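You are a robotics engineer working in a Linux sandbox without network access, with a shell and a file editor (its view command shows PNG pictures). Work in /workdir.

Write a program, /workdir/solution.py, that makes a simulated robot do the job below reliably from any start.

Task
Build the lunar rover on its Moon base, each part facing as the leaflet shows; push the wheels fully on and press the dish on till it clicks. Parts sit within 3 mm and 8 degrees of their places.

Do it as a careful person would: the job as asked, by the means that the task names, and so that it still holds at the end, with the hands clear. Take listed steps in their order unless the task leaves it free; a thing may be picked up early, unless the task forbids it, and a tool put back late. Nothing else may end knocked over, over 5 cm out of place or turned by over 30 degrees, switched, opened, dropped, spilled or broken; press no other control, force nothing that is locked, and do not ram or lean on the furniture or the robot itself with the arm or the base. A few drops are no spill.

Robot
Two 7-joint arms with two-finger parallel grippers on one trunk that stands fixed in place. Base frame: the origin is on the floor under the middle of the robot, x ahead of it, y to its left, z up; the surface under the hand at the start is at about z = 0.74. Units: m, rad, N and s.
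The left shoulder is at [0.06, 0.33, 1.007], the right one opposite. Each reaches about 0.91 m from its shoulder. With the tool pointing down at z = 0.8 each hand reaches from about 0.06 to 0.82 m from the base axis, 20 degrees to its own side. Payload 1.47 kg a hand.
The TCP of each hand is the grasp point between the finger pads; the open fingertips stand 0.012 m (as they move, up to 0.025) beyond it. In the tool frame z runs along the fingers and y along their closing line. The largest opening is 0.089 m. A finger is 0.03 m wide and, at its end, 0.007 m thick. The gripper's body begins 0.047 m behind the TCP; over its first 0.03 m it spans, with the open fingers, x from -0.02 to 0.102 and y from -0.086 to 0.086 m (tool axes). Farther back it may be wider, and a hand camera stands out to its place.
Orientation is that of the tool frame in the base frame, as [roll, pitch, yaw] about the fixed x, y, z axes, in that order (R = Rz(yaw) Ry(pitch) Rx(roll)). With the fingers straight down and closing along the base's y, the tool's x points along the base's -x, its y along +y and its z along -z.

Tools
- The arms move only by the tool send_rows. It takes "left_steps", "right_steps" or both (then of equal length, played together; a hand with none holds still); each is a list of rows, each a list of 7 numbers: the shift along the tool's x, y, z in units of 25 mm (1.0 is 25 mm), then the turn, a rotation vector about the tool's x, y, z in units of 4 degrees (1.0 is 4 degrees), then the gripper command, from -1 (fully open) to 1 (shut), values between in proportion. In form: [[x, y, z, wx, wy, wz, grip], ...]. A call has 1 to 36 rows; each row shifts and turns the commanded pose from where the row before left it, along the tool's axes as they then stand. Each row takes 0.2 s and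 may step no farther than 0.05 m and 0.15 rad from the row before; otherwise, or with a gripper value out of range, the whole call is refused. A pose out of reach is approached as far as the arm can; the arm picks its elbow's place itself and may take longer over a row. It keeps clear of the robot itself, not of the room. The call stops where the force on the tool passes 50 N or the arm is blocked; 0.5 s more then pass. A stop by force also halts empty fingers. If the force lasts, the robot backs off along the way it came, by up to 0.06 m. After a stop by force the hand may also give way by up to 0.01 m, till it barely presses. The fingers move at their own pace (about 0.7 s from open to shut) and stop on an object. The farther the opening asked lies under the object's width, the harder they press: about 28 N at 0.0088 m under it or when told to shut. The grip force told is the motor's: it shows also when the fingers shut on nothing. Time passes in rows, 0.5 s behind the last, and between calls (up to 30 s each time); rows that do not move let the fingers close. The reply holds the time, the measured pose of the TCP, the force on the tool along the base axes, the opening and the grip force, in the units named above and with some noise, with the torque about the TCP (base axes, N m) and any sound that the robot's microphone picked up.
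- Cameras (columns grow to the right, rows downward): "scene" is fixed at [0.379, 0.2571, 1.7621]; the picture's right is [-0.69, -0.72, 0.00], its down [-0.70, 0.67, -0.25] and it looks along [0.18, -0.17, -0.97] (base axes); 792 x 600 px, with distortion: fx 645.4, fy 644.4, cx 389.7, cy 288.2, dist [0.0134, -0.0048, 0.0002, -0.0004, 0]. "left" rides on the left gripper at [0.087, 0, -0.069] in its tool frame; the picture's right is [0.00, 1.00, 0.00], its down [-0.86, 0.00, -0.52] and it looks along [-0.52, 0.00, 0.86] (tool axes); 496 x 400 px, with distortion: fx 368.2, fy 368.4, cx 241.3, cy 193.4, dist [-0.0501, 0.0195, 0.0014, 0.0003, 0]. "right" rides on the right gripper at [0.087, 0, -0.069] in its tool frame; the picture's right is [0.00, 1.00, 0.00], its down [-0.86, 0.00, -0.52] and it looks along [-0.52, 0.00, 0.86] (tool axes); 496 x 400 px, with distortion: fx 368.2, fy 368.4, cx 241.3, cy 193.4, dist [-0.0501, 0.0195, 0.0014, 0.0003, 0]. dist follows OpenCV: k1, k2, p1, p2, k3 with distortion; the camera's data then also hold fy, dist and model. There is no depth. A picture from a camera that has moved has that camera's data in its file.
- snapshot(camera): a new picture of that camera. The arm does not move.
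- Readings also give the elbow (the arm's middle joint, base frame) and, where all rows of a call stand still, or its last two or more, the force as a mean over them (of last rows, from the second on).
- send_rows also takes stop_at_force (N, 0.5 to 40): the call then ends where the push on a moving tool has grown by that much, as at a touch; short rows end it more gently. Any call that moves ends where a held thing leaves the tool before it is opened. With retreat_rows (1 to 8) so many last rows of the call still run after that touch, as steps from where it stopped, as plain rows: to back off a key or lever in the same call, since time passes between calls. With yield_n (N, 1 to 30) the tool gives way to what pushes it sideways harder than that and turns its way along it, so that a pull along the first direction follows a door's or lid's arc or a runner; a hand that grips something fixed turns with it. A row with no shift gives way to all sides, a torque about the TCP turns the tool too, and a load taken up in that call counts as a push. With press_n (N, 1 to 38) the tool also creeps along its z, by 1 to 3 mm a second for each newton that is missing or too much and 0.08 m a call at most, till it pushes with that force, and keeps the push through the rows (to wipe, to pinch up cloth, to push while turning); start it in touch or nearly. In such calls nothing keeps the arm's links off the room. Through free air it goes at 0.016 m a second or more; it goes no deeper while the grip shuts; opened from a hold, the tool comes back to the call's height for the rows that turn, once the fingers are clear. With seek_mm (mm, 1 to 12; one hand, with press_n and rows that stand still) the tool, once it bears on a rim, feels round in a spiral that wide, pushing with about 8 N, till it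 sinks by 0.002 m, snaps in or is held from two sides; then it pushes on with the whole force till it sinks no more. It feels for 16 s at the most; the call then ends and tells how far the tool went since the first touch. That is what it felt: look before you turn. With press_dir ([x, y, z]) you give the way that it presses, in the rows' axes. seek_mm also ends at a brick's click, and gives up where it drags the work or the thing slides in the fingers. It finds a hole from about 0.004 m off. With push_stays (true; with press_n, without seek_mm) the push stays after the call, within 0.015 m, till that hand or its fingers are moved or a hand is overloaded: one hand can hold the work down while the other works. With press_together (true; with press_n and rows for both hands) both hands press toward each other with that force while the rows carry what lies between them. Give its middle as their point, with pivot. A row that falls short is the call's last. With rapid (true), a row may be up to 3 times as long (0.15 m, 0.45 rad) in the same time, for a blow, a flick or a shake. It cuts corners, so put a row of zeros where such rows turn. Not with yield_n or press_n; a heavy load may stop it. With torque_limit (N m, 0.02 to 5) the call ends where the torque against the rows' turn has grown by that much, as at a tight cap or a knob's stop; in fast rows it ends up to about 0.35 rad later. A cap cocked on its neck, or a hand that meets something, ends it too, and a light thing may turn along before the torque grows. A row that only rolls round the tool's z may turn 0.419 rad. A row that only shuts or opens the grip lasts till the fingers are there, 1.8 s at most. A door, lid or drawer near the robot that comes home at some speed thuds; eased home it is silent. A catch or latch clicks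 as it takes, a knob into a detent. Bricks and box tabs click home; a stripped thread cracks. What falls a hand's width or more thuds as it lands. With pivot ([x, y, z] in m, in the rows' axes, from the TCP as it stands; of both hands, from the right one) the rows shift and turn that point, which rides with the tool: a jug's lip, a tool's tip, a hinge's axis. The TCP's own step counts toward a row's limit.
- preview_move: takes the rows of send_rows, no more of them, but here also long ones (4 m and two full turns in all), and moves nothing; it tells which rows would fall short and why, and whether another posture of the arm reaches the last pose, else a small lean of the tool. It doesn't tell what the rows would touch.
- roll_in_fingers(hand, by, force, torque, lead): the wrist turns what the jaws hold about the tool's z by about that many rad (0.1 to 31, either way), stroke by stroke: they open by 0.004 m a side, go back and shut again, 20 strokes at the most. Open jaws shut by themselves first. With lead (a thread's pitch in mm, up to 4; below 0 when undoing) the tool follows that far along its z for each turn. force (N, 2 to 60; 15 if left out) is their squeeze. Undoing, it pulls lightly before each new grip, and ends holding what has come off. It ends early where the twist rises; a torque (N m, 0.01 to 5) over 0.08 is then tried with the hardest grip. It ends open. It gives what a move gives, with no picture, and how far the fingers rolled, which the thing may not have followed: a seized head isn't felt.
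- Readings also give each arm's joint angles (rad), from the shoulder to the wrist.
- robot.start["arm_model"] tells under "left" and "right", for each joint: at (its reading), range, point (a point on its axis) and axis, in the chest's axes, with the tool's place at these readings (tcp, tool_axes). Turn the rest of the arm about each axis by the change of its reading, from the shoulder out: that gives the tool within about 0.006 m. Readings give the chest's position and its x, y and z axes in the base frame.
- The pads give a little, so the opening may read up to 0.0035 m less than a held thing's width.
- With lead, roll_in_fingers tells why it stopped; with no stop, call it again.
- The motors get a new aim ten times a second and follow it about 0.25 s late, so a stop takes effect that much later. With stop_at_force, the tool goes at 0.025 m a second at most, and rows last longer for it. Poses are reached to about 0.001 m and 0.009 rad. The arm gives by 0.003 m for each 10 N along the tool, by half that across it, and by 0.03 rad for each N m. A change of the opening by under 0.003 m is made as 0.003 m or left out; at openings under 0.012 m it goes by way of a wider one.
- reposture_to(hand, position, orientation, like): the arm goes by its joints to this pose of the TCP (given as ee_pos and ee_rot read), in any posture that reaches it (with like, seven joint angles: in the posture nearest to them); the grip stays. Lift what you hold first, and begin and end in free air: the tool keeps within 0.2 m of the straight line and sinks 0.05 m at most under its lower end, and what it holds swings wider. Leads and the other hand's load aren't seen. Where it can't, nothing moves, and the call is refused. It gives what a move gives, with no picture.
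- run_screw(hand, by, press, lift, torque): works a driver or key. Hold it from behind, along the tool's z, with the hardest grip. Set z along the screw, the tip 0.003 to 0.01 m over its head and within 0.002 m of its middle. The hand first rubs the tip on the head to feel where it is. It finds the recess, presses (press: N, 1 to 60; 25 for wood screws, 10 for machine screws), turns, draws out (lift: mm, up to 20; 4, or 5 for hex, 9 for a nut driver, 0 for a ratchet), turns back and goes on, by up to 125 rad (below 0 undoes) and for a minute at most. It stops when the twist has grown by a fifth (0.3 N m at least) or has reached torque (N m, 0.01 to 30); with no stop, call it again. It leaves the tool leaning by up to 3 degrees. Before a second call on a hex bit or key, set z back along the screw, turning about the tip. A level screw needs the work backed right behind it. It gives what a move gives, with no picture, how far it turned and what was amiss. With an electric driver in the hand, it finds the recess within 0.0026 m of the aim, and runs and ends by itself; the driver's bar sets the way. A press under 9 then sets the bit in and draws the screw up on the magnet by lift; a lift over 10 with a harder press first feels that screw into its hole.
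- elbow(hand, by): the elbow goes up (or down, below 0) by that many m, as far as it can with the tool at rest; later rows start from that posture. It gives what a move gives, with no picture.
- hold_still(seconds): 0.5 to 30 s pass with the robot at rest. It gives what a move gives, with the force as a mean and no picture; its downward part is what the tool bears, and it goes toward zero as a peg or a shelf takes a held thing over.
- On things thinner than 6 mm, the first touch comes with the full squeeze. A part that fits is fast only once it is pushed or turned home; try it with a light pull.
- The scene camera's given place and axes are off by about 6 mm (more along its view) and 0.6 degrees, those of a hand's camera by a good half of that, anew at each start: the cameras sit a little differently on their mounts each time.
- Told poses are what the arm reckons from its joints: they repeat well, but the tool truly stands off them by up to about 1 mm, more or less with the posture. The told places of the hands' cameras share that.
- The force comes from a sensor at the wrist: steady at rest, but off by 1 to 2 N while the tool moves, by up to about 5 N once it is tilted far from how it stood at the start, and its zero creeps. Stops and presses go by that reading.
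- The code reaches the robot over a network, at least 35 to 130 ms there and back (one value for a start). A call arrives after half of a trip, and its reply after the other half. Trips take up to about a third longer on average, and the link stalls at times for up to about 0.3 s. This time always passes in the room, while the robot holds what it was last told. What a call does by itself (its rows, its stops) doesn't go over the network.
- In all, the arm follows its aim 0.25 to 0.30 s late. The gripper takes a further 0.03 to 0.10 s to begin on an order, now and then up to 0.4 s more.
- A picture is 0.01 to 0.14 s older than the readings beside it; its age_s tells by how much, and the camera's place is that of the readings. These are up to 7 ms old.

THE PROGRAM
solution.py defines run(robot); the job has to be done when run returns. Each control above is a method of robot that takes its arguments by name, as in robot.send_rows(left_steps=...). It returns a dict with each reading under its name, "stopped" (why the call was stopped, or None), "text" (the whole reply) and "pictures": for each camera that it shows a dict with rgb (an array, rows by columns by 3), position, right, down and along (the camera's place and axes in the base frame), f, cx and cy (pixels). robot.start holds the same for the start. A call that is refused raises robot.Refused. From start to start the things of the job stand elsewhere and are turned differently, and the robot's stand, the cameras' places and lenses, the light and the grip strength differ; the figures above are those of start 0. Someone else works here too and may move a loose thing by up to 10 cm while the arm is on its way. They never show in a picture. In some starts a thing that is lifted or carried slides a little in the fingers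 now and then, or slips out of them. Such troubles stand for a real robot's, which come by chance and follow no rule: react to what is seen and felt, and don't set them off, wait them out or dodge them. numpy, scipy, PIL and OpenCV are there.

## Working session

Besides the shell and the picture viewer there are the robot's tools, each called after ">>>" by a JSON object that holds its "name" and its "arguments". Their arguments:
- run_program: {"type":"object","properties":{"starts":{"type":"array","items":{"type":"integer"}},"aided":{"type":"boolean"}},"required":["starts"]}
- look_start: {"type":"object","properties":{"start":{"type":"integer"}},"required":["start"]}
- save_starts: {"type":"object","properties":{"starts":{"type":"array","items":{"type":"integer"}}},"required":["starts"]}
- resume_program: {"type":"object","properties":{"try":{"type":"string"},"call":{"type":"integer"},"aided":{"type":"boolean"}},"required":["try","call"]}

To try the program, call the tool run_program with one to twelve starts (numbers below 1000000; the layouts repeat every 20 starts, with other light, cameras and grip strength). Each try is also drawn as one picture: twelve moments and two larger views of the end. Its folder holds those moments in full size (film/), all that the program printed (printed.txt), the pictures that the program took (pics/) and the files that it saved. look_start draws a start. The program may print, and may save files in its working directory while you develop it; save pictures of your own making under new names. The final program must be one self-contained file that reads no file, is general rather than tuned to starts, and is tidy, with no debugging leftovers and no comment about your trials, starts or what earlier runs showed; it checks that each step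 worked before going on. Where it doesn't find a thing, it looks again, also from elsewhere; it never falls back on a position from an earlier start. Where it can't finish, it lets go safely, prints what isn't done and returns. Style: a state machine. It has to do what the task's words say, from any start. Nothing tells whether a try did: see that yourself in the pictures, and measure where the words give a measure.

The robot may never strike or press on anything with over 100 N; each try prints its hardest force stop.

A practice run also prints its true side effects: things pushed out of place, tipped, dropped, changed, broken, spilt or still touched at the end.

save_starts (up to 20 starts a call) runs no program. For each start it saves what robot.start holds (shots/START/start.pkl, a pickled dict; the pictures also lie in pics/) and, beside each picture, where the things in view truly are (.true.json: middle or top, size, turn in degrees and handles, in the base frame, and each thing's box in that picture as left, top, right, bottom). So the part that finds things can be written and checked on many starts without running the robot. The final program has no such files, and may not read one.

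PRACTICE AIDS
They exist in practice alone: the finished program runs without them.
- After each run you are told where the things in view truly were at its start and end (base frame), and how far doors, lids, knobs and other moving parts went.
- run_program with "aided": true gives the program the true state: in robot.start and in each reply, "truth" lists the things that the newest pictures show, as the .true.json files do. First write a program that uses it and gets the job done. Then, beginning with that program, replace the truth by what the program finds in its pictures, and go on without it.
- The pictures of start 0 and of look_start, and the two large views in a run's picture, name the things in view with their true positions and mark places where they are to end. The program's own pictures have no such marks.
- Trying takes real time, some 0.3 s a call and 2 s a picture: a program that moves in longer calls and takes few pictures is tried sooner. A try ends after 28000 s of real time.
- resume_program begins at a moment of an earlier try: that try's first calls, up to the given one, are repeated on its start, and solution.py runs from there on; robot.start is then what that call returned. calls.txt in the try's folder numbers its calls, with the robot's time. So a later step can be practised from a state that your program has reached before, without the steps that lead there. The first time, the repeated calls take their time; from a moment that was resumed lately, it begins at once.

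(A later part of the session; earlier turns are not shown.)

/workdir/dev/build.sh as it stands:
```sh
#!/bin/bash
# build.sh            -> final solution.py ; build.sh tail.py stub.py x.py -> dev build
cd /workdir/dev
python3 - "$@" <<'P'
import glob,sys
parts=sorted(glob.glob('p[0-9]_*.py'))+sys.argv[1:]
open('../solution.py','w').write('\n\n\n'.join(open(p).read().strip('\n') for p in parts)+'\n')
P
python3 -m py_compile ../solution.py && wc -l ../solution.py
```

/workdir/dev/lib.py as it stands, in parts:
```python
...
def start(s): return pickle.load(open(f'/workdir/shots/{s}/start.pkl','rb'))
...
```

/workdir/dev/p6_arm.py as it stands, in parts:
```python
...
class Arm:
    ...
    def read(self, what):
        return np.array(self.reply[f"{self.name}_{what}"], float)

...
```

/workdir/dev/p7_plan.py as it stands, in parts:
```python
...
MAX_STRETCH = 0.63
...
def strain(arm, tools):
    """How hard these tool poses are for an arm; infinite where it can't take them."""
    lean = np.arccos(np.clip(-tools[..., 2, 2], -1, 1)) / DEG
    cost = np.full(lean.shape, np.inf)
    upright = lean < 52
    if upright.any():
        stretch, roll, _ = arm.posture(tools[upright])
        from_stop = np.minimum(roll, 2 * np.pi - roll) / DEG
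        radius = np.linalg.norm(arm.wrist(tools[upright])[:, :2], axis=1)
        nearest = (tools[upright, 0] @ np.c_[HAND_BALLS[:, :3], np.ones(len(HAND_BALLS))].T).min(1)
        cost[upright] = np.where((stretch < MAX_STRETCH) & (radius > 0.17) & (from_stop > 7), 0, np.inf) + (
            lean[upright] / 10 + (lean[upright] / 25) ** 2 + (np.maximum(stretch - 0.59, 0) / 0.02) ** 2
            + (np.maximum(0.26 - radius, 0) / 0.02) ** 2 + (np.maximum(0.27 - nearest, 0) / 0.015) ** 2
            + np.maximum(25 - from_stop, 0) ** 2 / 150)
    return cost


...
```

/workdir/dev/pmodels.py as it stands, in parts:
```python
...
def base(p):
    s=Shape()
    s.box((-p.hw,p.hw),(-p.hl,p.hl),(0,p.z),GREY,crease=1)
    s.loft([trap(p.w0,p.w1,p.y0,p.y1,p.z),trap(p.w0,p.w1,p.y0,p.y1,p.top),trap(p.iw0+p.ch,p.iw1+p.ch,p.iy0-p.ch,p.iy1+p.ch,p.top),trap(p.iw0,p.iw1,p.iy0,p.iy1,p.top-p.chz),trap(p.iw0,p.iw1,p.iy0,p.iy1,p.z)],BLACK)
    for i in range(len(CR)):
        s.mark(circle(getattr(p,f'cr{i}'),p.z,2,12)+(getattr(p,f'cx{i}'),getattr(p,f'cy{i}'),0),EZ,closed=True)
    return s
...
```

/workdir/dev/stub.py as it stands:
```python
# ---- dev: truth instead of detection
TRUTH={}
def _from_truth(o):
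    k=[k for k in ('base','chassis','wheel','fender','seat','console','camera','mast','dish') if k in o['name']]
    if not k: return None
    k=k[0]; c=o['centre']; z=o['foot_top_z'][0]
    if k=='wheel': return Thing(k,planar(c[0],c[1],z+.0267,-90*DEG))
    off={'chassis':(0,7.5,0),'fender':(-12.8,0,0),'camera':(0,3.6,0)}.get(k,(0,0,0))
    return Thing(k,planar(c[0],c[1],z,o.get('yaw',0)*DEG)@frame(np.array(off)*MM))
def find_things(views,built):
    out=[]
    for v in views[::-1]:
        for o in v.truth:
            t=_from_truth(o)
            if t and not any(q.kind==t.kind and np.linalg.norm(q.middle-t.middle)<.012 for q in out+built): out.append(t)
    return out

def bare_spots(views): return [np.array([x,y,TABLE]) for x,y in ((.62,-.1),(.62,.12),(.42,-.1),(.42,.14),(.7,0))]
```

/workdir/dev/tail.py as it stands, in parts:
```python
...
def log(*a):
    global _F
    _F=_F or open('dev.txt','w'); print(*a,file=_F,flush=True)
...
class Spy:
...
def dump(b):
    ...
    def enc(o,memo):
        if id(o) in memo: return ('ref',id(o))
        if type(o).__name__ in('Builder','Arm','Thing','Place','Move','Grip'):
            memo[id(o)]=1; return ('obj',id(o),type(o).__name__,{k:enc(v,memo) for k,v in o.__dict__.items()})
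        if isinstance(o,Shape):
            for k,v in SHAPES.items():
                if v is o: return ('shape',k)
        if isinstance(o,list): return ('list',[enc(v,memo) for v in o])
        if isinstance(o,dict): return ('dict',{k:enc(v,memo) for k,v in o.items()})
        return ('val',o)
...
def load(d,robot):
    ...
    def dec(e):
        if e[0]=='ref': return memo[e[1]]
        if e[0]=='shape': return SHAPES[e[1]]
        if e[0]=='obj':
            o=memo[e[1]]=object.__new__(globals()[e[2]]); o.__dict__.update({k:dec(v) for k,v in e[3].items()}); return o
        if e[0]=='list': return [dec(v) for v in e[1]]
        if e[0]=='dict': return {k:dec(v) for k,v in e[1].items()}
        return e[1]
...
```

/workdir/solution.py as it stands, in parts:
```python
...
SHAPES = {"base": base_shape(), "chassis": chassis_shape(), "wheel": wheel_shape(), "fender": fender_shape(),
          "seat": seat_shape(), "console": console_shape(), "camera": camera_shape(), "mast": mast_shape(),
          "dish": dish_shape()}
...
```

```bash
cd /workdir/dev; cat > t_c.py <<'P'
from lib import *
st=start(12)
for s in ('left','right'):
    m=st['arm_model'][s]
    for k,v in m.items():
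        print(s,k,v if not isinstance(v,list) else '')
        if isinstance(v,list):
            for j in v: print('   ',j)
    break
print([j['range'] for j in st['arm_model']['right']['joints']] if 'joints' in st['arm_model']['right'] else '')
P
python3 t_c.py; grep -n "APPROACH" ../runs/011*/dev.txt | head -20; grep -rn "SHORT" ../runs/*/dev.txt | cut -c1-330 | head -20
```

```text
left at 
    0.49498
    -0.05428
    0.04712
    1.99718
    0.00262
    1.19922
    -2.59984
left range 
    [-3.05433, 3.05433]
    [-2.02458, 2.05949]
    [-3.05433, 3.05433]
    [-0.05236, 3.15905]
    [-3.05433, 3.05433]
    [-1.65806, 3.10669]
    [-3.05433, 3.05433]
left point 
    [0.06, 0.33, 0.0]
    [0.06, 0.33, 0.0]
    [0.046, 0.3376, 0.2926]
    [0.0909, 0.3105, 0.2954]
    [0.3884, 0.1315, 0.2431]
    [0.3884, 0.1315, 0.2431]
    [0.4535, 0.0924, 0.146]
left axis 
    [0.0, 0.0, -1.0]
    [0.475, 0.88, 0.0]
    [0.0478, -0.0258, -0.9985]
    [0.5159, 0.8566, 0.0026]
    [-0.7985, 0.4798, 0.3637]
    [0.5151, 0.8571, 0.0002]
    [0.0003, -0.0004, 1.0]
left slides 
    False
    False
    False
    False
    False
    False
    False
left tcp 
    0.4535
    0.0924
    -0.0038
left tool_axes 
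    [-1.0, -0.0006, 0.0003]
    [-0.0006, 1.0, 0.0004]
    [-0.0003, 0.0004, -1.0]

3:#12 t0 r12 APPROACH chassis left [544. 319. 744.] cost 4.7 w85 lean 0/0 roll 181/2
22:#47 t0 r63 APPROACH wheel left [ 445. -190.  771.] cost 3.5 w53 lean 0/0 roll 143/280
77:#117 t0 r152 APPROACH wheel left [ 445. -240.  771.] cost 3.9 w53 lean 0/0 roll 145/82
135:#182 t0 r242 APPROACH wheel right [ 445. -290.  771.] cost 3.5 w53 lean 0/0 roll 278/152
187:#252 t0 r351 APPROACH wheel right [ 445. -340.  771.] cost 3.5 w53 lean 0/0 roll 270/337
242:#319 t0 r450 APPROACH fender right [ 535. -180.  744.] cost 6.5 w40 lean 0/0 roll 16/63
290:#379 t0 r550 APPROACH fender right [ 630. -180.  744.] cost 6.6 w40 lean 0/0 roll 14/259
338:#440 t0 r631 APPROACH fender right [ 535. -253.  744.] cost 6.0 w40 lean 0/0 roll 188/258
384:#498 t0 r706 APPROACH fender right [ 630. -253.  744.] cost 5.8 w40 lean 0/0 roll 186/67
439:#557 t0 r802 APPROACH seat left [525. 207. 744.] cost 1.2 w6 lean 0/0 roll 284/90
484:#621 t0 r901 APPROACH seat left [590. 207. 744.] cost 1.1 w6 lean 0/0 roll 103/275
529:#681 t0 r993 APPROACH console left [465. 210. 744.] cost 1.3 w16 lean 0/1 roll 107/272
575:#740 t0 r1100 APPROACH camera left [658. 207. 744.] cost 6.6 w15 lean 0/0 roll 12/179
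627:#812 t0 r1244 APPROACH mast right [ 640. -343.  744.] cost 3.2 w12 lean 0/0 roll 88/31
681:#884 t0 r1392 APPROACH dish right [ 573. -342.  744.] cost 4.5 w12 lean 0/0 roll 333/76
../runs/007_start2/dev.txt:22:   SHORT left [ 7.2 -3.9  7.4] [ 0.4  0.3 -0.4] [ 0.724  0.297 -0.19   2.11   0.089  0.738  2.292] ght_finger_force: 0.0
../runs/011_start12/dev.txt:430:   SHORT right [ 0.1 -1.5  3.9] [ 0.1  0.  -0. ] [ 0.054  0.785  0.775  1.389 -0.557  1.194 -1.67 ] ight_finger_force: 0.0
../runs/011_start12/dev.txt:734:   SHORT right [ 1.6 -0.9  5.1] [ 0.4  0.1 -0. ] [-0.086  0.559  0.688  1.515 -0.288  1.223 -1.649] t_finger_force: 0.0
../runs/012_start12/dev.txt:53:   SHORT right [ 2.3 21.1 -1.8] [-1.4 -0.5  1.8] [ 0.609  0.817 -0.122  1.148  0.316  1.67   0.48 ] 817, -0.122, 1.148, 0.316, 1.67, 0.48]
../runs/012_start12/dev.txt:69:   SHORT left [40.6 -2.8  5. ] [  3.   -6.  -10.4] [0.613 0.312 0.009 2.183 0.169 0.7   1.662] .606, 0.904, -0.108, 1.215, 0.318, 1.52, 0.447]
../runs/012_start12/dev.txt:87:   SHORT right [11.6  2.4 14.4] [-0.3 -0.   0.7] [ 0.597  0.859 -0.108  1.173  0.305  1.609  0.478] , 0.859, -0.108, 1.173, 0.305, 1.609, 0.478]
../runs/012_start12/dev.txt:95:   SHORT left [-3.7 -2.1  2.1] [ 0.6 -0.5  0.3] [0.614 0.318 0.016 2.18  0.176 0.705 1.662] .264, -0.859, -0.585, 2.456, -0.426, 1.464, -1.677]
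../runs/013_start12/dev.txt:131:   SHORT right [ 0.4  0.5 22.1] [-0.1  0.   0. ] [ 0.478  0.613  0.012  1.724 -0.009  0.806  1.545] ngles: [0.478, 0.613, 0.012, 1.724, -0.009, 0.806, 1.545]
../runs/013_start12/dev.txt:162:   SHORT right [ 0.   1.  22.2] [-0.1 -0.1  0. ] [ 0.454  0.611  0.044  1.73  -0.031  0.801  1.559]  angles: [0.454, 0.611, 0.044, 1.73, -0.031, 0.801, 1.559]
../runs/014_start12/dev.txt:49:   SHORT right [ 3.   3.7 19. ] [-0.8  1.  -0.1] [ 0.426  0.522 -0.534  1.698  0.305  1.009  2.229] ight_finger_force: 22.6
../runs/014_start22/dev.txt:49:   SHORT right [1.4 2.1 9.8] [-0.4  0.3 -0. ] [ 0.979  0.965 -1.323  1.62   0.96   1.339  1.948] 
../runs/014_start26/dev.txt:6:   SHORT right [  9.4 -94.6  -9.2] [ 0.5  3.  21. ] [-1.382 -2.018  0.538  2.421  1.216  2.423  2.843] ut of reach, approached as far as the arm can: row 14 (row 14: the arm would meet the robot's body; short by 0.032 m and 0.122 rad)
../runs/014_start26/dev.txt:36:   SHORT right [ 158.3 -109.4  -91.2] [ -5.8  -1.4 -42.6] [-1.663 -2.018  0.829  2.484  1.381  2.32   3.06 ] proached as far as the arm can: row 7 (row 7: joint 2, 7 at its end (1 is at the shoulder); short by 0.011 m and 0.052 rad)
../runs/014_start26/dev.txt:44:   SHORT right [  78.7   -6.7 -104.6] [  4.6   3.4 -35.3] [-2.283 -1.932  0.754  1.977  1.557  2.52   3.061] ched as far as the arm can: row 8 (row 8: joint 7 at its end (1 is at the shoulder); short by 0.026 m and 0.122 rad)
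../runs/014_start26/dev.txt:52:   SHORT right [  78.6   -6.5 -105.4] [  4.4   3.3 -35.2] [-2.307 -1.951  0.726  1.979  1.578  2.548  3.063]  reach, approached as far as the arm can: row 8 (row 8: joint 7 at its end (1 is at the shoulder); short by 0.026 m and 0.122 rad)
../runs/014_start26/dev.txt:60:   SHORT right [  78.9   -7.  -104.3] [  4.8   3.6 -35.2] [-2.328 -1.967  0.709  1.974  1.593  2.573  3.061]  approached as far as the arm can: row 8 (row 8: joint 7 at its end (1 is at the shoulder); short by 0.026 m and 0.122 rad)
../runs/014_start30/dev.txt:6:   SHORT right [  12.6 -128.6  -11.1] [ 0.8  4.1 29.2] [-1.398 -2.019  0.476  2.487  1.079  2.459  2.775] out of reach, approached as far as the arm can: row 13 (row 13: the arm would meet the robot's body; short by 0.032 m and 0.122 rad)
../runs/014_start30/dev.txt:30:   SHORT right [-153.1 -166.1 -139.7] [  -9.6    5.2 -135.4] [-1.431 -2.019  0.578  2.522  1.133  2.409  3.06 ] reach, approached as far as the arm can: row 5 (row 5: joint 2, 7 at its end (1 is at the shoulder); short by 0.008 m and 0.07 rad)
../runs/014_start30/dev.txt:38:   SHORT right [  17.5  -63.4 -167.9] [  10.8   -0.5 -124.2] [-2.283 -1.792  0.623  1.801  1.477  2.665  3.06 ] of reach, approached as far as the arm can: row 7 (row 7: joint 7 at its end (1 is at the shoulder); short by 0.011 m and 0.14 rad)
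../runs/014_start30/dev.txt:46:   SHORT right [  18.3  -64.  -167. ] [  10.9   -0.9 -124.3] [-2.279 -1.792  0.628  1.796  1.473  2.662  3.06 ] of reach, approached as far as the arm can: row 7 (row 7: joint 7 at its end (1 is at the shoulder); short by 0.011 m and 0.14 rad)
```

```bash
cd /workdir/dev; ls ../runs | tr '\n' ' '; python3 - <<'P'
s=open('p7_plan.py').read()
s=s.replace("np.where((stretch < MAX_STRETCH) & (radius > 0.17) & (from_stop > 7), 0, np.inf)","np.where((stretch < MAX_STRETCH) & (radius > 0.17), 0, np.inf)")
s=s.replace("+ np.maximum(25 - from_stop, 0) ** 2 / 150)","+ np.maximum(25 - from_stop, 0) ** 2 / 150 + np.maximum(8 - from_stop, 0) ** 2 / 8)")
open('p7_plan.py','w').write(s)
P
export OMP_NUM_THREADS=1; python3 t_plan2.py 7 12; ./build.sh tail.py
```

```text
002_start19 003_start12 004_start12 005_start12 006_start12 007_start2 008_start2 009_start2 010_start2 011_start12 012_start12 013_start12 014_start12 014_start22 014_start26 014_start30 014_start33 014_start35 015_start100 015_start101 015_start102 015_start103 015_start104 015_start105 015_start106 015_start107 015_start108 015_start109 7 [630.  64.] 62 cha:l8 watch:2 whe:l5 whe:r4 whe:l5 whe:r3 fen:l10 fen:r8 fen:r6 fen:NONE sea:l1 sea:l1 con:l1 cam:l16 mas:r10 dis:r11 | press 3 l | insp [True, True] 9s
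12 [505.  21.] 57 cha:l10 watch:2 whe:l3 whe:l4 whe:r4 whe:r3 fen:r6 fen:r7 fen:r6 fen:r6 sea:l1 sea:l1 con:l1 cam:l7 mas:r3 dis:r4 | press 0 l | insp [True, True] 11s
2022 ../solution.py
```

>>> {"name": "run_program", "arguments": {"starts": [202,213,219,205]}}

```text
start 202: the program crashed; ended at 0 s after 0 calls; force stops 0; side effects: none; picture: runs/016_start202/film.png
truly, at the start (base frame, m): moon base middle [0.503, 0.07, 0.756], turned 13.0 degrees; rover chassis middle [0.512, 0.377, 0.77], turned -88.0 degrees; rover wheel middle [0.445, -0.14, 0.77], turned -106.0 degrees; orange fender middle [0.535, -0.143, 0.758], turned -90.0 degrees; rover wheel middle [0.445, -0.19, 0.77], turned -106.0 degrees; orange fender middle [0.535, -0.216, 0.758], turned -90.0 degrees; rover wheel middle [0.445, -0.24, 0.77], turned -106.0 degrees; orange fender middle [0.63, -0.143, 0.758], turned -90.0 degrees; rover wheel middle [0.445, -0.29, 0.77], turned -106.0 degrees; orange fender middle [0.63, -0.216, 0.758], turned -90.0 degrees; blue rover seat middle [0.504, 0.265, 0.767], turned -88.0 degrees; blue rover seat middle [0.569, 0.268, 0.767], turned -88.0 degrees; black console middle [0.444, 0.265, 0.764], turned -88.0 degrees; gold camera middle [0.633, 0.27, 0.763], turned -88.0 degrees; antenna mast middle [0.64, -0.293, 0.777], turned -90.0 degrees; gold dish antenna middle [0.545, -0.291, 0.761], turned -90.0 degrees
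truly, at the end (base frame, m): moon base middle [0.503, 0.07, 0.756], turned 13.0 degrees; rover chassis middle [0.512, 0.377, 0.77], turned -88.0 degrees; rover wheel middle [0.445, -0.14, 0.77], turned -106.0 degrees; orange fender middle [0.535, -0.143, 0.758], turned -90.0 degrees; rover wheel middle [0.445, -0.19, 0.77], turned -106.0 degrees; orange fender middle [0.535, -0.216, 0.758], turned -90.0 degrees; rover wheel middle [0.445, -0.24, 0.77], turned -106.0 degrees; orange fender middle [0.63, -0.143, 0.758], turned -90.0 degrees; rover wheel middle [0.445, -0.29, 0.77], turned -106.0 degrees; orange fender middle [0.63, -0.216, 0.758], turned -90.0 degrees; blue rover seat middle [0.504, 0.265, 0.767], turned -88.0 degrees; blue rover seat middle [0.569, 0.268, 0.767], turned -88.0 degrees; black console middle [0.444, 0.265, 0.764], turned -88.0 degrees; gold camera middle [0.633, 0.27, 0.763], turned -88.0 degrees; antenna mast middle [0.64, -0.293, 0.777], turned -90.0 degrees; gold dish antenna middle [0.545, -0.291, 0.761], turned -90.0 degrees
real 0 s, calls 0, pics 0
Traceback (most recent call last):
  File "solution.py", line 1986, in run
    n=state.__name__; CK[spy.n]=(n,dump(b))
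                                   ~~~~^^^
  File "solution.py", line 1960, in dump
    d=pickle.dumps(enc(b,{}))
_pickle.PicklingError: Can't pickle <class '<run_path>.Spy'>: import of module '<run_path>' failed

start 213: the program crashed; ended at 0 s after 0 calls; force stops 0; side effects: none; picture: runs/016_start213/film.png
truly, at the start (base frame, m): moon base middle [0.52, 0.039, 0.756], turned -81.0 degrees; rover chassis middle [0.528, 0.354, 0.77], turned -94.0 degrees; rover wheel middle [0.445, -0.14, 0.77], turned -107.0 degrees; orange fender middle [0.535, -0.143, 0.758], turned -90.0 degrees; rover wheel middle [0.445, -0.19, 0.77], turned -107.0 degrees; orange fender middle [0.535, -0.216, 0.758], turned -90.0 degrees; rover wheel middle [0.445, -0.24, 0.77], turned -107.0 degrees; orange fender middle [0.63, -0.143, 0.758], turned -90.0 degrees; rover wheel middle [0.445, -0.29, 0.77], turned -107.0 degrees; orange fender middle [0.63, -0.216, 0.758], turned -90.0 degrees; blue rover seat middle [0.508, 0.243, 0.767], turned -94.0 degrees; blue rover seat middle [0.572, 0.238, 0.767], turned -94.0 degrees; black console middle [0.448, 0.25, 0.764], turned -94.0 degrees; gold camera middle [0.637, 0.234, 0.763], turned -94.0 degrees; antenna mast middle [0.64, -0.293, 0.777], turned -90.0 degrees; gold dish antenna middle [0.537, -0.313, 0.761], turned -112.0 degrees
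truly, at the end (base frame, m): moon base middle [0.52, 0.039, 0.756], turned -81.0 degrees; rover chassis middle [0.528, 0.354, 0.77], turned -94.0 degrees; rover wheel middle [0.445, -0.14, 0.77], turned -107.0 degrees; orange fender middle [0.535, -0.143, 0.758], turned -90.0 degrees; rover wheel middle [0.445, -0.19, 0.77], turned -107.0 degrees; orange fender middle [0.535, -0.216, 0.758], turned -90.0 degrees; rover wheel middle [0.445, -0.24, 0.77], turned -107.0 degrees; orange fender middle [0.63, -0.143, 0.758], turned -90.0 degrees; rover wheel middle [0.445, -0.29, 0.77], turned -107.0 degrees; orange fender middle [0.63, -0.216, 0.758], turned -90.0 degrees; blue rover seat middle [0.508, 0.243, 0.767], turned -94.0 degrees; blue rover seat middle [0.572, 0.238, 0.767], turned -94.0 degrees; black console middle [0.448, 0.25, 0.764], turned -94.0 degrees; gold camera middle [0.637, 0.234, 0.763], turned -94.0 degrees; antenna mast middle [0.64, -0.293, 0.777], turned -90.0 degrees; gold dish antenna middle [0.537, -0.313, 0.761], turned -112.0 degrees
real 0 s, calls 0, pics 0
Traceback (most recent call last):
  File "solution.py", line 1986, in run
    n=state.__name__; CK[spy.n]=(n,dump(b))
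                                   ~~~~^^^
  File "solution.py", line 1960, in dump
    d=pickle.dumps(enc(b,{}))
_pickle.PicklingError: Can't pickle <class '<run_path>.Spy'>: import of module '<run_path>' failed

start 219: the program crashed; ended at 0 s after 0 calls; force stops 0; side effects: none; picture: runs/016_start219/film.png
truly, at the start (base frame, m): moon base middle [0.413, 0.061, 0.756], turned -110.0 degrees; rover chassis middle [0.418, 0.36, 0.77], turned -83.0 degrees; rover wheel middle [0.345, -0.14, 0.77], turned -114.0 degrees; orange fender middle [0.435, -0.143, 0.758], turned -90.0 degrees; rover wheel middle [0.345, -0.19, 0.77], turned -114.0 degrees; orange fender middle [0.435, -0.216, 0.758], turned -90.0 degrees; rover wheel middle [0.345, -0.24, 0.77], turned -114.0 degrees; orange fender middle [0.53, -0.143, 0.758], turned -90.0 degrees; rover wheel middle [0.345, -0.29, 0.77], turned -114.0 degrees; orange fender middle [0.53, -0.216, 0.758], turned -90.0 degrees; blue rover seat middle [0.418, 0.248, 0.767], turned -83.0 degrees; blue rover seat middle [0.483, 0.255, 0.767], turned -83.0 degrees; black console middle [0.358, 0.243, 0.764], turned -83.0 degrees; gold camera middle [0.547, 0.263, 0.763], turned -83.0 degrees; antenna mast middle [0.54, -0.293, 0.777], turned -90.0 degrees; gold dish antenna middle [0.461, -0.311, 0.761], turned 88.0 degrees
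truly, at the end (base frame, m): moon base middle [0.413, 0.061, 0.756], turned -110.0 degrees; rover chassis middle [0.418, 0.36, 0.77], turned -83.0 degrees; rover wheel middle [0.345, -0.14, 0.77], turned -114.0 degrees; orange fender middle [0.435, -0.143, 0.758], turned -90.0 degrees; rover wheel middle [0.345, -0.19, 0.77], turned -114.0 degrees; orange fender middle [0.435, -0.216, 0.758], turned -90.0 degrees; rover wheel middle [0.345, -0.24, 0.77], turned -114.0 degrees; orange fender middle [0.53, -0.143, 0.758], turned -90.0 degrees; rover wheel middle [0.345, -0.29, 0.77], turned -114.0 degrees; orange fender middle [0.53, -0.216, 0.758], turned -90.0 degrees; blue rover seat middle [0.418, 0.248, 0.767], turned -83.0 degrees; blue rover seat middle [0.483, 0.255, 0.767], turned -83.0 degrees; black console middle [0.358, 0.243, 0.764], turned -83.0 degrees; gold camera middle [0.547, 0.263, 0.763], turned -83.0 degrees; antenna mast middle [0.54, -0.293, 0.777], turned -90.0 degrees; gold dish antenna middle [0.461, -0.311, 0.761], turned 88.0 degrees
real 0 s, calls 0, pics 0
Traceback (most recent call last):
  File "solution.py", line 1986, in run
    n=state.__name__; CK[spy.n]=(n,dump(b))
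                                   ~~~~^^^
  File "solution.py", line 1960, in dump
    d=pickle.dumps(enc(b,{}))
_pickle.PicklingError: Can't pickle <class '<run_path>.Spy'>: import of module '<run_path>' failed

start 205: the program crashed; ended at 0 s after 0 calls; force stops 0; side effects: none; picture: runs/016_start205/film.png
truly, at the start (base frame, m): moon base middle [0.67, 0.124, 0.756], turned 79.0 degrees; rover chassis middle [0.614, 0.425, 0.77], turned -78.0 degrees; rover wheel middle [0.537, -0.114, 0.77], turned -106.0 degrees; orange fender middle [0.627, -0.108, 0.758], turned -84.0 degrees; rover wheel middle [0.542, -0.164, 0.77], turned -106.0 degrees; orange fender middle [0.634, -0.18, 0.758], turned -84.0 degrees; rover wheel middle [0.547, -0.213, 0.77], turned -106.0 degrees; orange fender middle [0.721, -0.098, 0.758], turned -84.0 degrees; rover wheel middle [0.552, -0.263, 0.77], turned -106.0 degrees; orange fender middle [0.728, -0.171, 0.758], turned -84.0 degrees; blue rover seat middle [0.625, 0.313, 0.767], turned -78.0 degrees; blue rover seat middle [0.689, 0.326, 0.767], turned -78.0 degrees; black console middle [0.566, 0.303, 0.764], turned -78.0 degrees; gold camera middle [0.752, 0.34, 0.763], turned -78.0 degrees; antenna mast middle [0.746, -0.247, 0.777], turned -84.0 degrees; gold dish antenna middle [0.664, -0.265, 0.761], turned 153.0 degrees
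truly, at the end (base frame, m): moon base middle [0.67, 0.124, 0.756], turned 79.0 degrees; rover chassis middle [0.614, 0.425, 0.77], turned -78.0 degrees; rover wheel middle [0.537, -0.114, 0.77], turned -106.0 degrees; orange fender middle [0.627, -0.108, 0.758], turned -84.0 degrees; rover wheel middle [0.542, -0.164, 0.77], turned -106.0 degrees; orange fender middle [0.634, -0.18, 0.758], turned -84.0 degrees; rover wheel middle [0.547, -0.213, 0.77], turned -106.0 degrees; orange fender middle [0.721, -0.098, 0.758], turned -84.0 degrees; rover wheel middle [0.552, -0.263, 0.77], turned -106.0 degrees; orange fender middle [0.728, -0.171, 0.758], turned -84.0 degrees; blue rover seat middle [0.625, 0.313, 0.767], turned -78.0 degrees; blue rover seat middle [0.689, 0.326, 0.767], turned -78.0 degrees; black console middle [0.566, 0.303, 0.764], turned -78.0 degrees; gold camera middle [0.752, 0.34, 0.763], turned -78.0 degrees; antenna mast middle [0.746, -0.247, 0.777], turned -84.0 degrees; gold dish antenna middle [0.664, -0.265, 0.761], turned 153.0 degrees
real 0 s, calls 0, pics 0
Traceback (most recent call last):
  File "solution.py", line 1986, in run
    n=state.__name__; CK[spy.n]=(n,dump(b))
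                                   ~~~~^^^
  File "solution.py", line 1960, in dump
    d=pickle.dumps(enc(b,{}))
_pickle.PicklingError: Can't pickle <class '<run_path>.Spy'>: import of module '<run_path>' failed
```

```bash
cd /workdir/dev; python3 - <<'P'
s=open('tail.py').read()
s=s.replace("        if isinstance(o,Shape):","        if isinstance(o,Spy): return ('robot',)\n        if isinstance(o,(tuple,)) and any(type(v).__name__ in('Arm','Thing','Place') for v in o): return ('list',[enc(v,memo) for v in o])\n        if isinstance(o,Shape):")
s=s.replace("        if e[0]=='shape': return SHAPES[e[1]]","        if e[0]=='shape': return SHAPES[e[1]]\n        if e[0]=='robot': return robot\n        if e[0]=='noshape': return None")
s=s.replace("                if v is o: return ('shape',k)\n","                if v is o: return ('shape',k)\n            return ('noshape',)\n")
s=s.replace("n=state.__name__; CK[spy.n]=(n,dump(b))","n=state.__name__\n            try: CK[spy.n]=(n,dump(b))\n            except Exception as e: log('dump failed',e)")
open('tail.py','w').write(s)
P
./build.sh tail.py; mkdir -p /tmp/t && cd /tmp/t && cat > t.py <<'P'
import runpy,pickle
g=runpy.run_path('/workdir/solution.py')
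class R:
    class Refused(Exception): pass
    start=pickle.load(open('/workdir/shots/2/start.pkl','rb'))
spy=g['Spy'](R()); b=g['Builder'](spy); d=g['dump'](b); b2=g['load'](d,spy); print(len(d),b2.arms[0].robot,b2.base.shape)
P
python3 t.py
```

```text
2029 ../solution.py
15419 <<run_path>.Spy object at 0x7f9af57fcd70> <<run_path>.Shape object at 0x7f9adcae8830>
```

>>> {"name": "run_program", "arguments": {"starts": [202,213,219,205]}}

```text
start 202: the program ran to its end; ended at 1481 s after 603 calls; force stops 0; side effects: none; picture: runs/017_start202/film.png
truly, at the start (base frame, m): moon base middle [0.503, 0.07, 0.756], turned 13.0 degrees; rover chassis middle [0.512, 0.377, 0.77], turned -88.0 degrees; rover wheel middle [0.445, -0.14, 0.77], turned -106.0 degrees; orange fender middle [0.535, -0.143, 0.758], turned -90.0 degrees; rover wheel middle [0.445, -0.19, 0.77], turned -106.0 degrees; orange fender middle [0.535, -0.216, 0.758], turned -90.0 degrees; rover wheel middle [0.445, -0.24, 0.77], turned -106.0 degrees; orange fender middle [0.63, -0.143, 0.758], turned -90.0 degrees; rover wheel middle [0.445, -0.29, 0.77], turned -106.0 degrees; orange fender middle [0.63, -0.216, 0.758], turned -90.0 degrees; blue rover seat middle [0.504, 0.265, 0.767], turned -88.0 degrees; blue rover seat middle [0.569, 0.268, 0.767], turned -88.0 degrees; black console middle [0.444, 0.265, 0.764], turned -88.0 degrees; gold camera middle [0.633, 0.27, 0.763], turned -88.0 degrees; antenna mast middle [0.64, -0.293, 0.777], turned -90.0 degrees; gold dish antenna middle [0.545, -0.291, 0.761], turned -90.0 degrees
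truly, at the end (base frame, m): moon base middle [0.503, 0.07, 0.756], turned 13.0 degrees; rover chassis middle [0.505, 0.063, 0.782], turned 13.0 degrees; rover wheel middle [0.434, 0.124, 0.786], turned 82.0 degrees; orange fender middle [0.473, -0.006, 0.804], turned -167.0 degrees; rover wheel middle [0.541, 0.149, 0.786], turned 81.0 degrees; orange fender middle [0.442, 0.126, 0.804], turned -167.0 degrees; rover wheel middle [0.571, 0.016, 0.786], turned 72.0 degrees; orange fender middle [0.533, 0.147, 0.804], turned 13.0 degrees; rover wheel middle [0.465, -0.008, 0.786], turned 73.0 degrees; orange fender middle [0.563, 0.015, 0.804], turned 13.0 degrees; blue rover seat middle [0.478, 0.087, 0.813], turned 13.0 degrees; blue rover seat middle [0.518, 0.096, 0.813], turned 13.0 degrees; black console middle [0.507, 0.051, 0.81], turned 13.0 degrees; gold camera middle [0.55, -0.028, 0.809], turned 13.0 degrees; antenna mast middle [0.503, -0.035, 0.823], turned 16.0 degrees; gold dish antenna middle [0.503, -0.035, 0.865], turned -31.0 degrees
fender: the hand didn't get there
wheel: no way to bring it
wheel: no way to bring it
wheel: no way to bring it
wheel: no way to bring it
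wheel: no way to bring it
wheel: no way to bring it
wheel: no way to bring it
wheel: no way to bring it
wheel: no way to bring it
wheel: no way to bring it
wheel: no way to bring it
Not done: wheel, wheel, wheel, fender, fender, fender, fender, seat, seat, console, camera, mast
real 5476 s, calls 603, pics 117

start 213: the program ran to its end; ended at 1369 s after 614 calls; force stops 0; side effects: none; picture: runs/017_start213/film.png
truly, at the start (base frame, m): moon base middle [0.52, 0.039, 0.756], turned -81.0 degrees; rover chassis middle [0.528, 0.354, 0.77], turned -94.0 degrees; rover wheel middle [0.445, -0.14, 0.77], turned -107.0 degrees; orange fender middle [0.535, -0.143, 0.758], turned -90.0 degrees; rover wheel middle [0.445, -0.19, 0.77], turned -107.0 degrees; orange fender middle [0.535, -0.216, 0.758], turned -90.0 degrees; rover wheel middle [0.445, -0.24, 0.77], turned -107.0 degrees; orange fender middle [0.63, -0.143, 0.758], turned -90.0 degrees; rover wheel middle [0.445, -0.29, 0.77], turned -107.0 degrees; orange fender middle [0.63, -0.216, 0.758], turned -90.0 degrees; blue rover seat middle [0.508, 0.243, 0.767], turned -94.0 degrees; blue rover seat middle [0.572, 0.238, 0.767], turned -94.0 degrees; black console middle [0.448, 0.25, 0.764], turned -94.0 degrees; gold camera middle [0.637, 0.234, 0.763], turned -94.0 degrees; antenna mast middle [0.64, -0.293, 0.777], turned -90.0 degrees; gold dish antenna middle [0.537, -0.313, 0.761], turned -112.0 degrees
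truly, at the end (base frame, m): moon base middle [0.515, 0.04, 0.756], turned -83.0 degrees; rover chassis middle [0.507, 0.039, 0.782], turned -83.0 degrees; rover wheel middle [0.575, 0.103, 0.786], turned -103.0 degrees; orange fender middle [0.588, 0.002, 0.804], turned -83.0 degrees; rover wheel middle [0.46, -0.085, 0.756], turned 156.0 degrees; orange fender middle [0.478, -0.031, 0.77], turned -179.0 degrees; rover wheel middle [0.589, -0.007, 0.786], turned -104.0 degrees; orange fender middle [0.577, 0.094, 0.804], turned 97.0 degrees; blue rover seat middle [0.508, 0.243, 0.767], turned -94.0 degrees; blue rover seat middle [0.572, 0.238, 0.767], turned -94.0 degrees; black console middle [0.448, 0.25, 0.764], turned -94.0 degrees; gold camera middle [0.637, 0.234, 0.763], turned -94.0 degrees; antenna mast middle [0.639, -0.292, 0.777], turned -90.0 degrees; gold dish antenna middle [0.536, -0.313, 0.761], turned -112.0 degrees; teal rover tray middle [0.528, 0.32, 0.745], turned -94.0 degrees; cream rover tray middle [0.539, -0.215, 0.755], turned -90.0 degrees
fender: the way was cut short
fender: the grip failed
fender: no way to bring it
fender: the fingers met something
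fender: the grip failed
fender: no way to bring it
fender: the grip failed
fender: not where it was
fender: no way to bring it
fender: not found
fender: the grip failed
fender: no way to bring it
Not done: fender, seat, seat, console, camera, mast, dish, the dish's click
real 1703 s, calls 614, pics 150

start 219: the program ran to its end; ended at 1397 s after 582 calls; force stops 0; side effects: none; picture: runs/017_start219/film.png
truly, at the start (base frame, m): moon base middle [0.413, 0.061, 0.756], turned -110.0 degrees; rover chassis middle [0.418, 0.36, 0.77], turned -83.0 degrees; rover wheel middle [0.345, -0.14, 0.77], turned -114.0 degrees; orange fender middle [0.435, -0.143, 0.758], turned -90.0 degrees; rover wheel middle [0.345, -0.19, 0.77], turned -114.0 degrees; orange fender middle [0.435, -0.216, 0.758], turned -90.0 degrees; rover wheel middle [0.345, -0.24, 0.77], turned -114.0 degrees; orange fender middle [0.53, -0.143, 0.758], turned -90.0 degrees; rover wheel middle [0.345, -0.29, 0.77], turned -114.0 degrees; orange fender middle [0.53, -0.216, 0.758], turned -90.0 degrees; blue rover seat middle [0.418, 0.248, 0.767], turned -83.0 degrees; blue rover seat middle [0.483, 0.255, 0.767], turned -83.0 degrees; black console middle [0.358, 0.243, 0.764], turned -83.0 degrees; gold camera middle [0.547, 0.263, 0.763], turned -83.0 degrees; antenna mast middle [0.54, -0.293, 0.777], turned -90.0 degrees; gold dish antenna middle [0.461, -0.311, 0.761], turned 88.0 degrees
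truly, at the end (base frame, m): moon base middle [0.413, 0.061, 0.756], turned -110.0 degrees; rover chassis middle [0.406, 0.063, 0.782], turned -110.0 degrees; rover wheel middle [0.368, 0.135, 0.786], turned -46.0 degrees; orange fender middle [0.365, 0.127, 0.804], turned 70.0 degrees; rover wheel middle [0.495, 0.088, 0.786], turned -22.0 degrees; orange fender middle [0.333, 0.04, 0.804], turned -110.0 degrees; rover wheel middle [0.458, -0.015, 0.786], turned -22.0 degrees; orange fender middle [0.46, -0.007, 0.804], turned -110.0 degrees; rover wheel middle [0.33, 0.032, 0.786], turned -23.0 degrees; orange fender middle [0.492, 0.081, 0.804], turned 70.0 degrees; blue rover seat middle [0.44, 0.072, 0.813], turned -110.0 degrees; blue rover seat middle [0.426, 0.033, 0.813], turned -110.0 degrees; black console middle [0.394, 0.067, 0.81], turned -110.0 degrees; gold camera middle [0.305, 0.074, 0.809], turned -110.0 degrees; antenna mast middle [0.324, 0.118, 0.823], turned 3.0 degrees; gold dish antenna middle [0.324, 0.118, 0.865], turned -162.0 degrees
wheel: no way to bring it
wheel: no way to bring it
wheel: no way to bring it
wheel: no way to bring it
wheel: no way to bring it
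wheel: no way to bring it
wheel: no way to bring it
wheel: no way to bring it
wheel: no way to bring it
wheel: no way to bring it
wheel: no way to bring it
Not done: wheel, wheel, fender, fender, seat, camera, mast, dish
real 5814 s, calls 582, pics 109

start 205: the program ran to its end; ended at 1694 s after 791 calls; force stops 0; side effects: rv camera on the floor; picture: runs/017_start205/film.png
truly, at the start (base frame, m): moon base middle [0.67, 0.124, 0.756], turned 79.0 degrees; rover chassis middle [0.614, 0.425, 0.77], turned -78.0 degrees; rover wheel middle [0.537, -0.114, 0.77], turned -106.0 degrees; orange fender middle [0.627, -0.108, 0.758], turned -84.0 degrees; rover wheel middle [0.542, -0.164, 0.77], turned -106.0 degrees; orange fender middle [0.634, -0.18, 0.758], turned -84.0 degrees; rover wheel middle [0.547, -0.213, 0.77], turned -106.0 degrees; orange fender middle [0.721, -0.098, 0.758], turned -84.0 degrees; rover wheel middle [0.552, -0.263, 0.77], turned -106.0 degrees; orange fender middle [0.728, -0.171, 0.758], turned -84.0 degrees; blue rover seat middle [0.625, 0.313, 0.767], turned -78.0 degrees; blue rover seat middle [0.689, 0.326, 0.767], turned -78.0 degrees; black console middle [0.566, 0.303, 0.764], turned -78.0 degrees; gold camera middle [0.752, 0.34, 0.763], turned -78.0 degrees; antenna mast middle [0.746, -0.247, 0.777], turned -84.0 degrees; gold dish antenna middle [0.664, -0.265, 0.761], turned 153.0 degrees
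truly, at the end (base frame, m): moon base middle [0.67, 0.124, 0.756], turned 79.0 degrees; rover chassis middle [0.677, 0.123, 0.782], turned 79.0 degrees; rover wheel middle [0.726, 0.057, 0.786], turned -11.0 degrees; orange fender middle [0.728, 0.066, 0.804], turned -101.0 degrees; rover wheel middle [0.747, 0.165, 0.786], turned -11.0 degrees; orange fender middle [0.594, 0.092, 0.804], turned -101.0 degrees; rover wheel middle [0.614, 0.191, 0.786], turned 169.0 degrees; orange fender middle [0.613, 0.183, 0.804], turned 79.0 degrees; rover wheel middle [0.592, 0.084, 0.786], turned -11.0 degrees; orange fender middle [0.746, 0.157, 0.804], turned 79.0 degrees; blue rover seat middle [0.644, 0.108, 0.813], turned 78.0 degrees; blue rover seat middle [0.652, 0.149, 0.813], turned 79.0 degrees; black console middle [0.689, 0.12, 0.81], turned 78.0 degrees; gold camera middle [0.315, 0.069, 0.019], turned -34.0 degrees; antenna mast middle [0.745, -0.247, 0.777], turned -84.0 degrees; gold dish antenna middle [0.664, -0.265, 0.761], turned 153.0 degrees
fender: not where it was
camera: no way to bring it
camera: not where it was
camera: no way to bring it
camera: not where it was
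camera: not where it was
camera: no way to bring it
camera: not where it was
camera: no way to bring it
camera: not where it was
camera: no way to bring it
camera: no way to bring it
Not done: camera, mast, dish, the dish's click
real 1854 s, calls 791, pics 194
```

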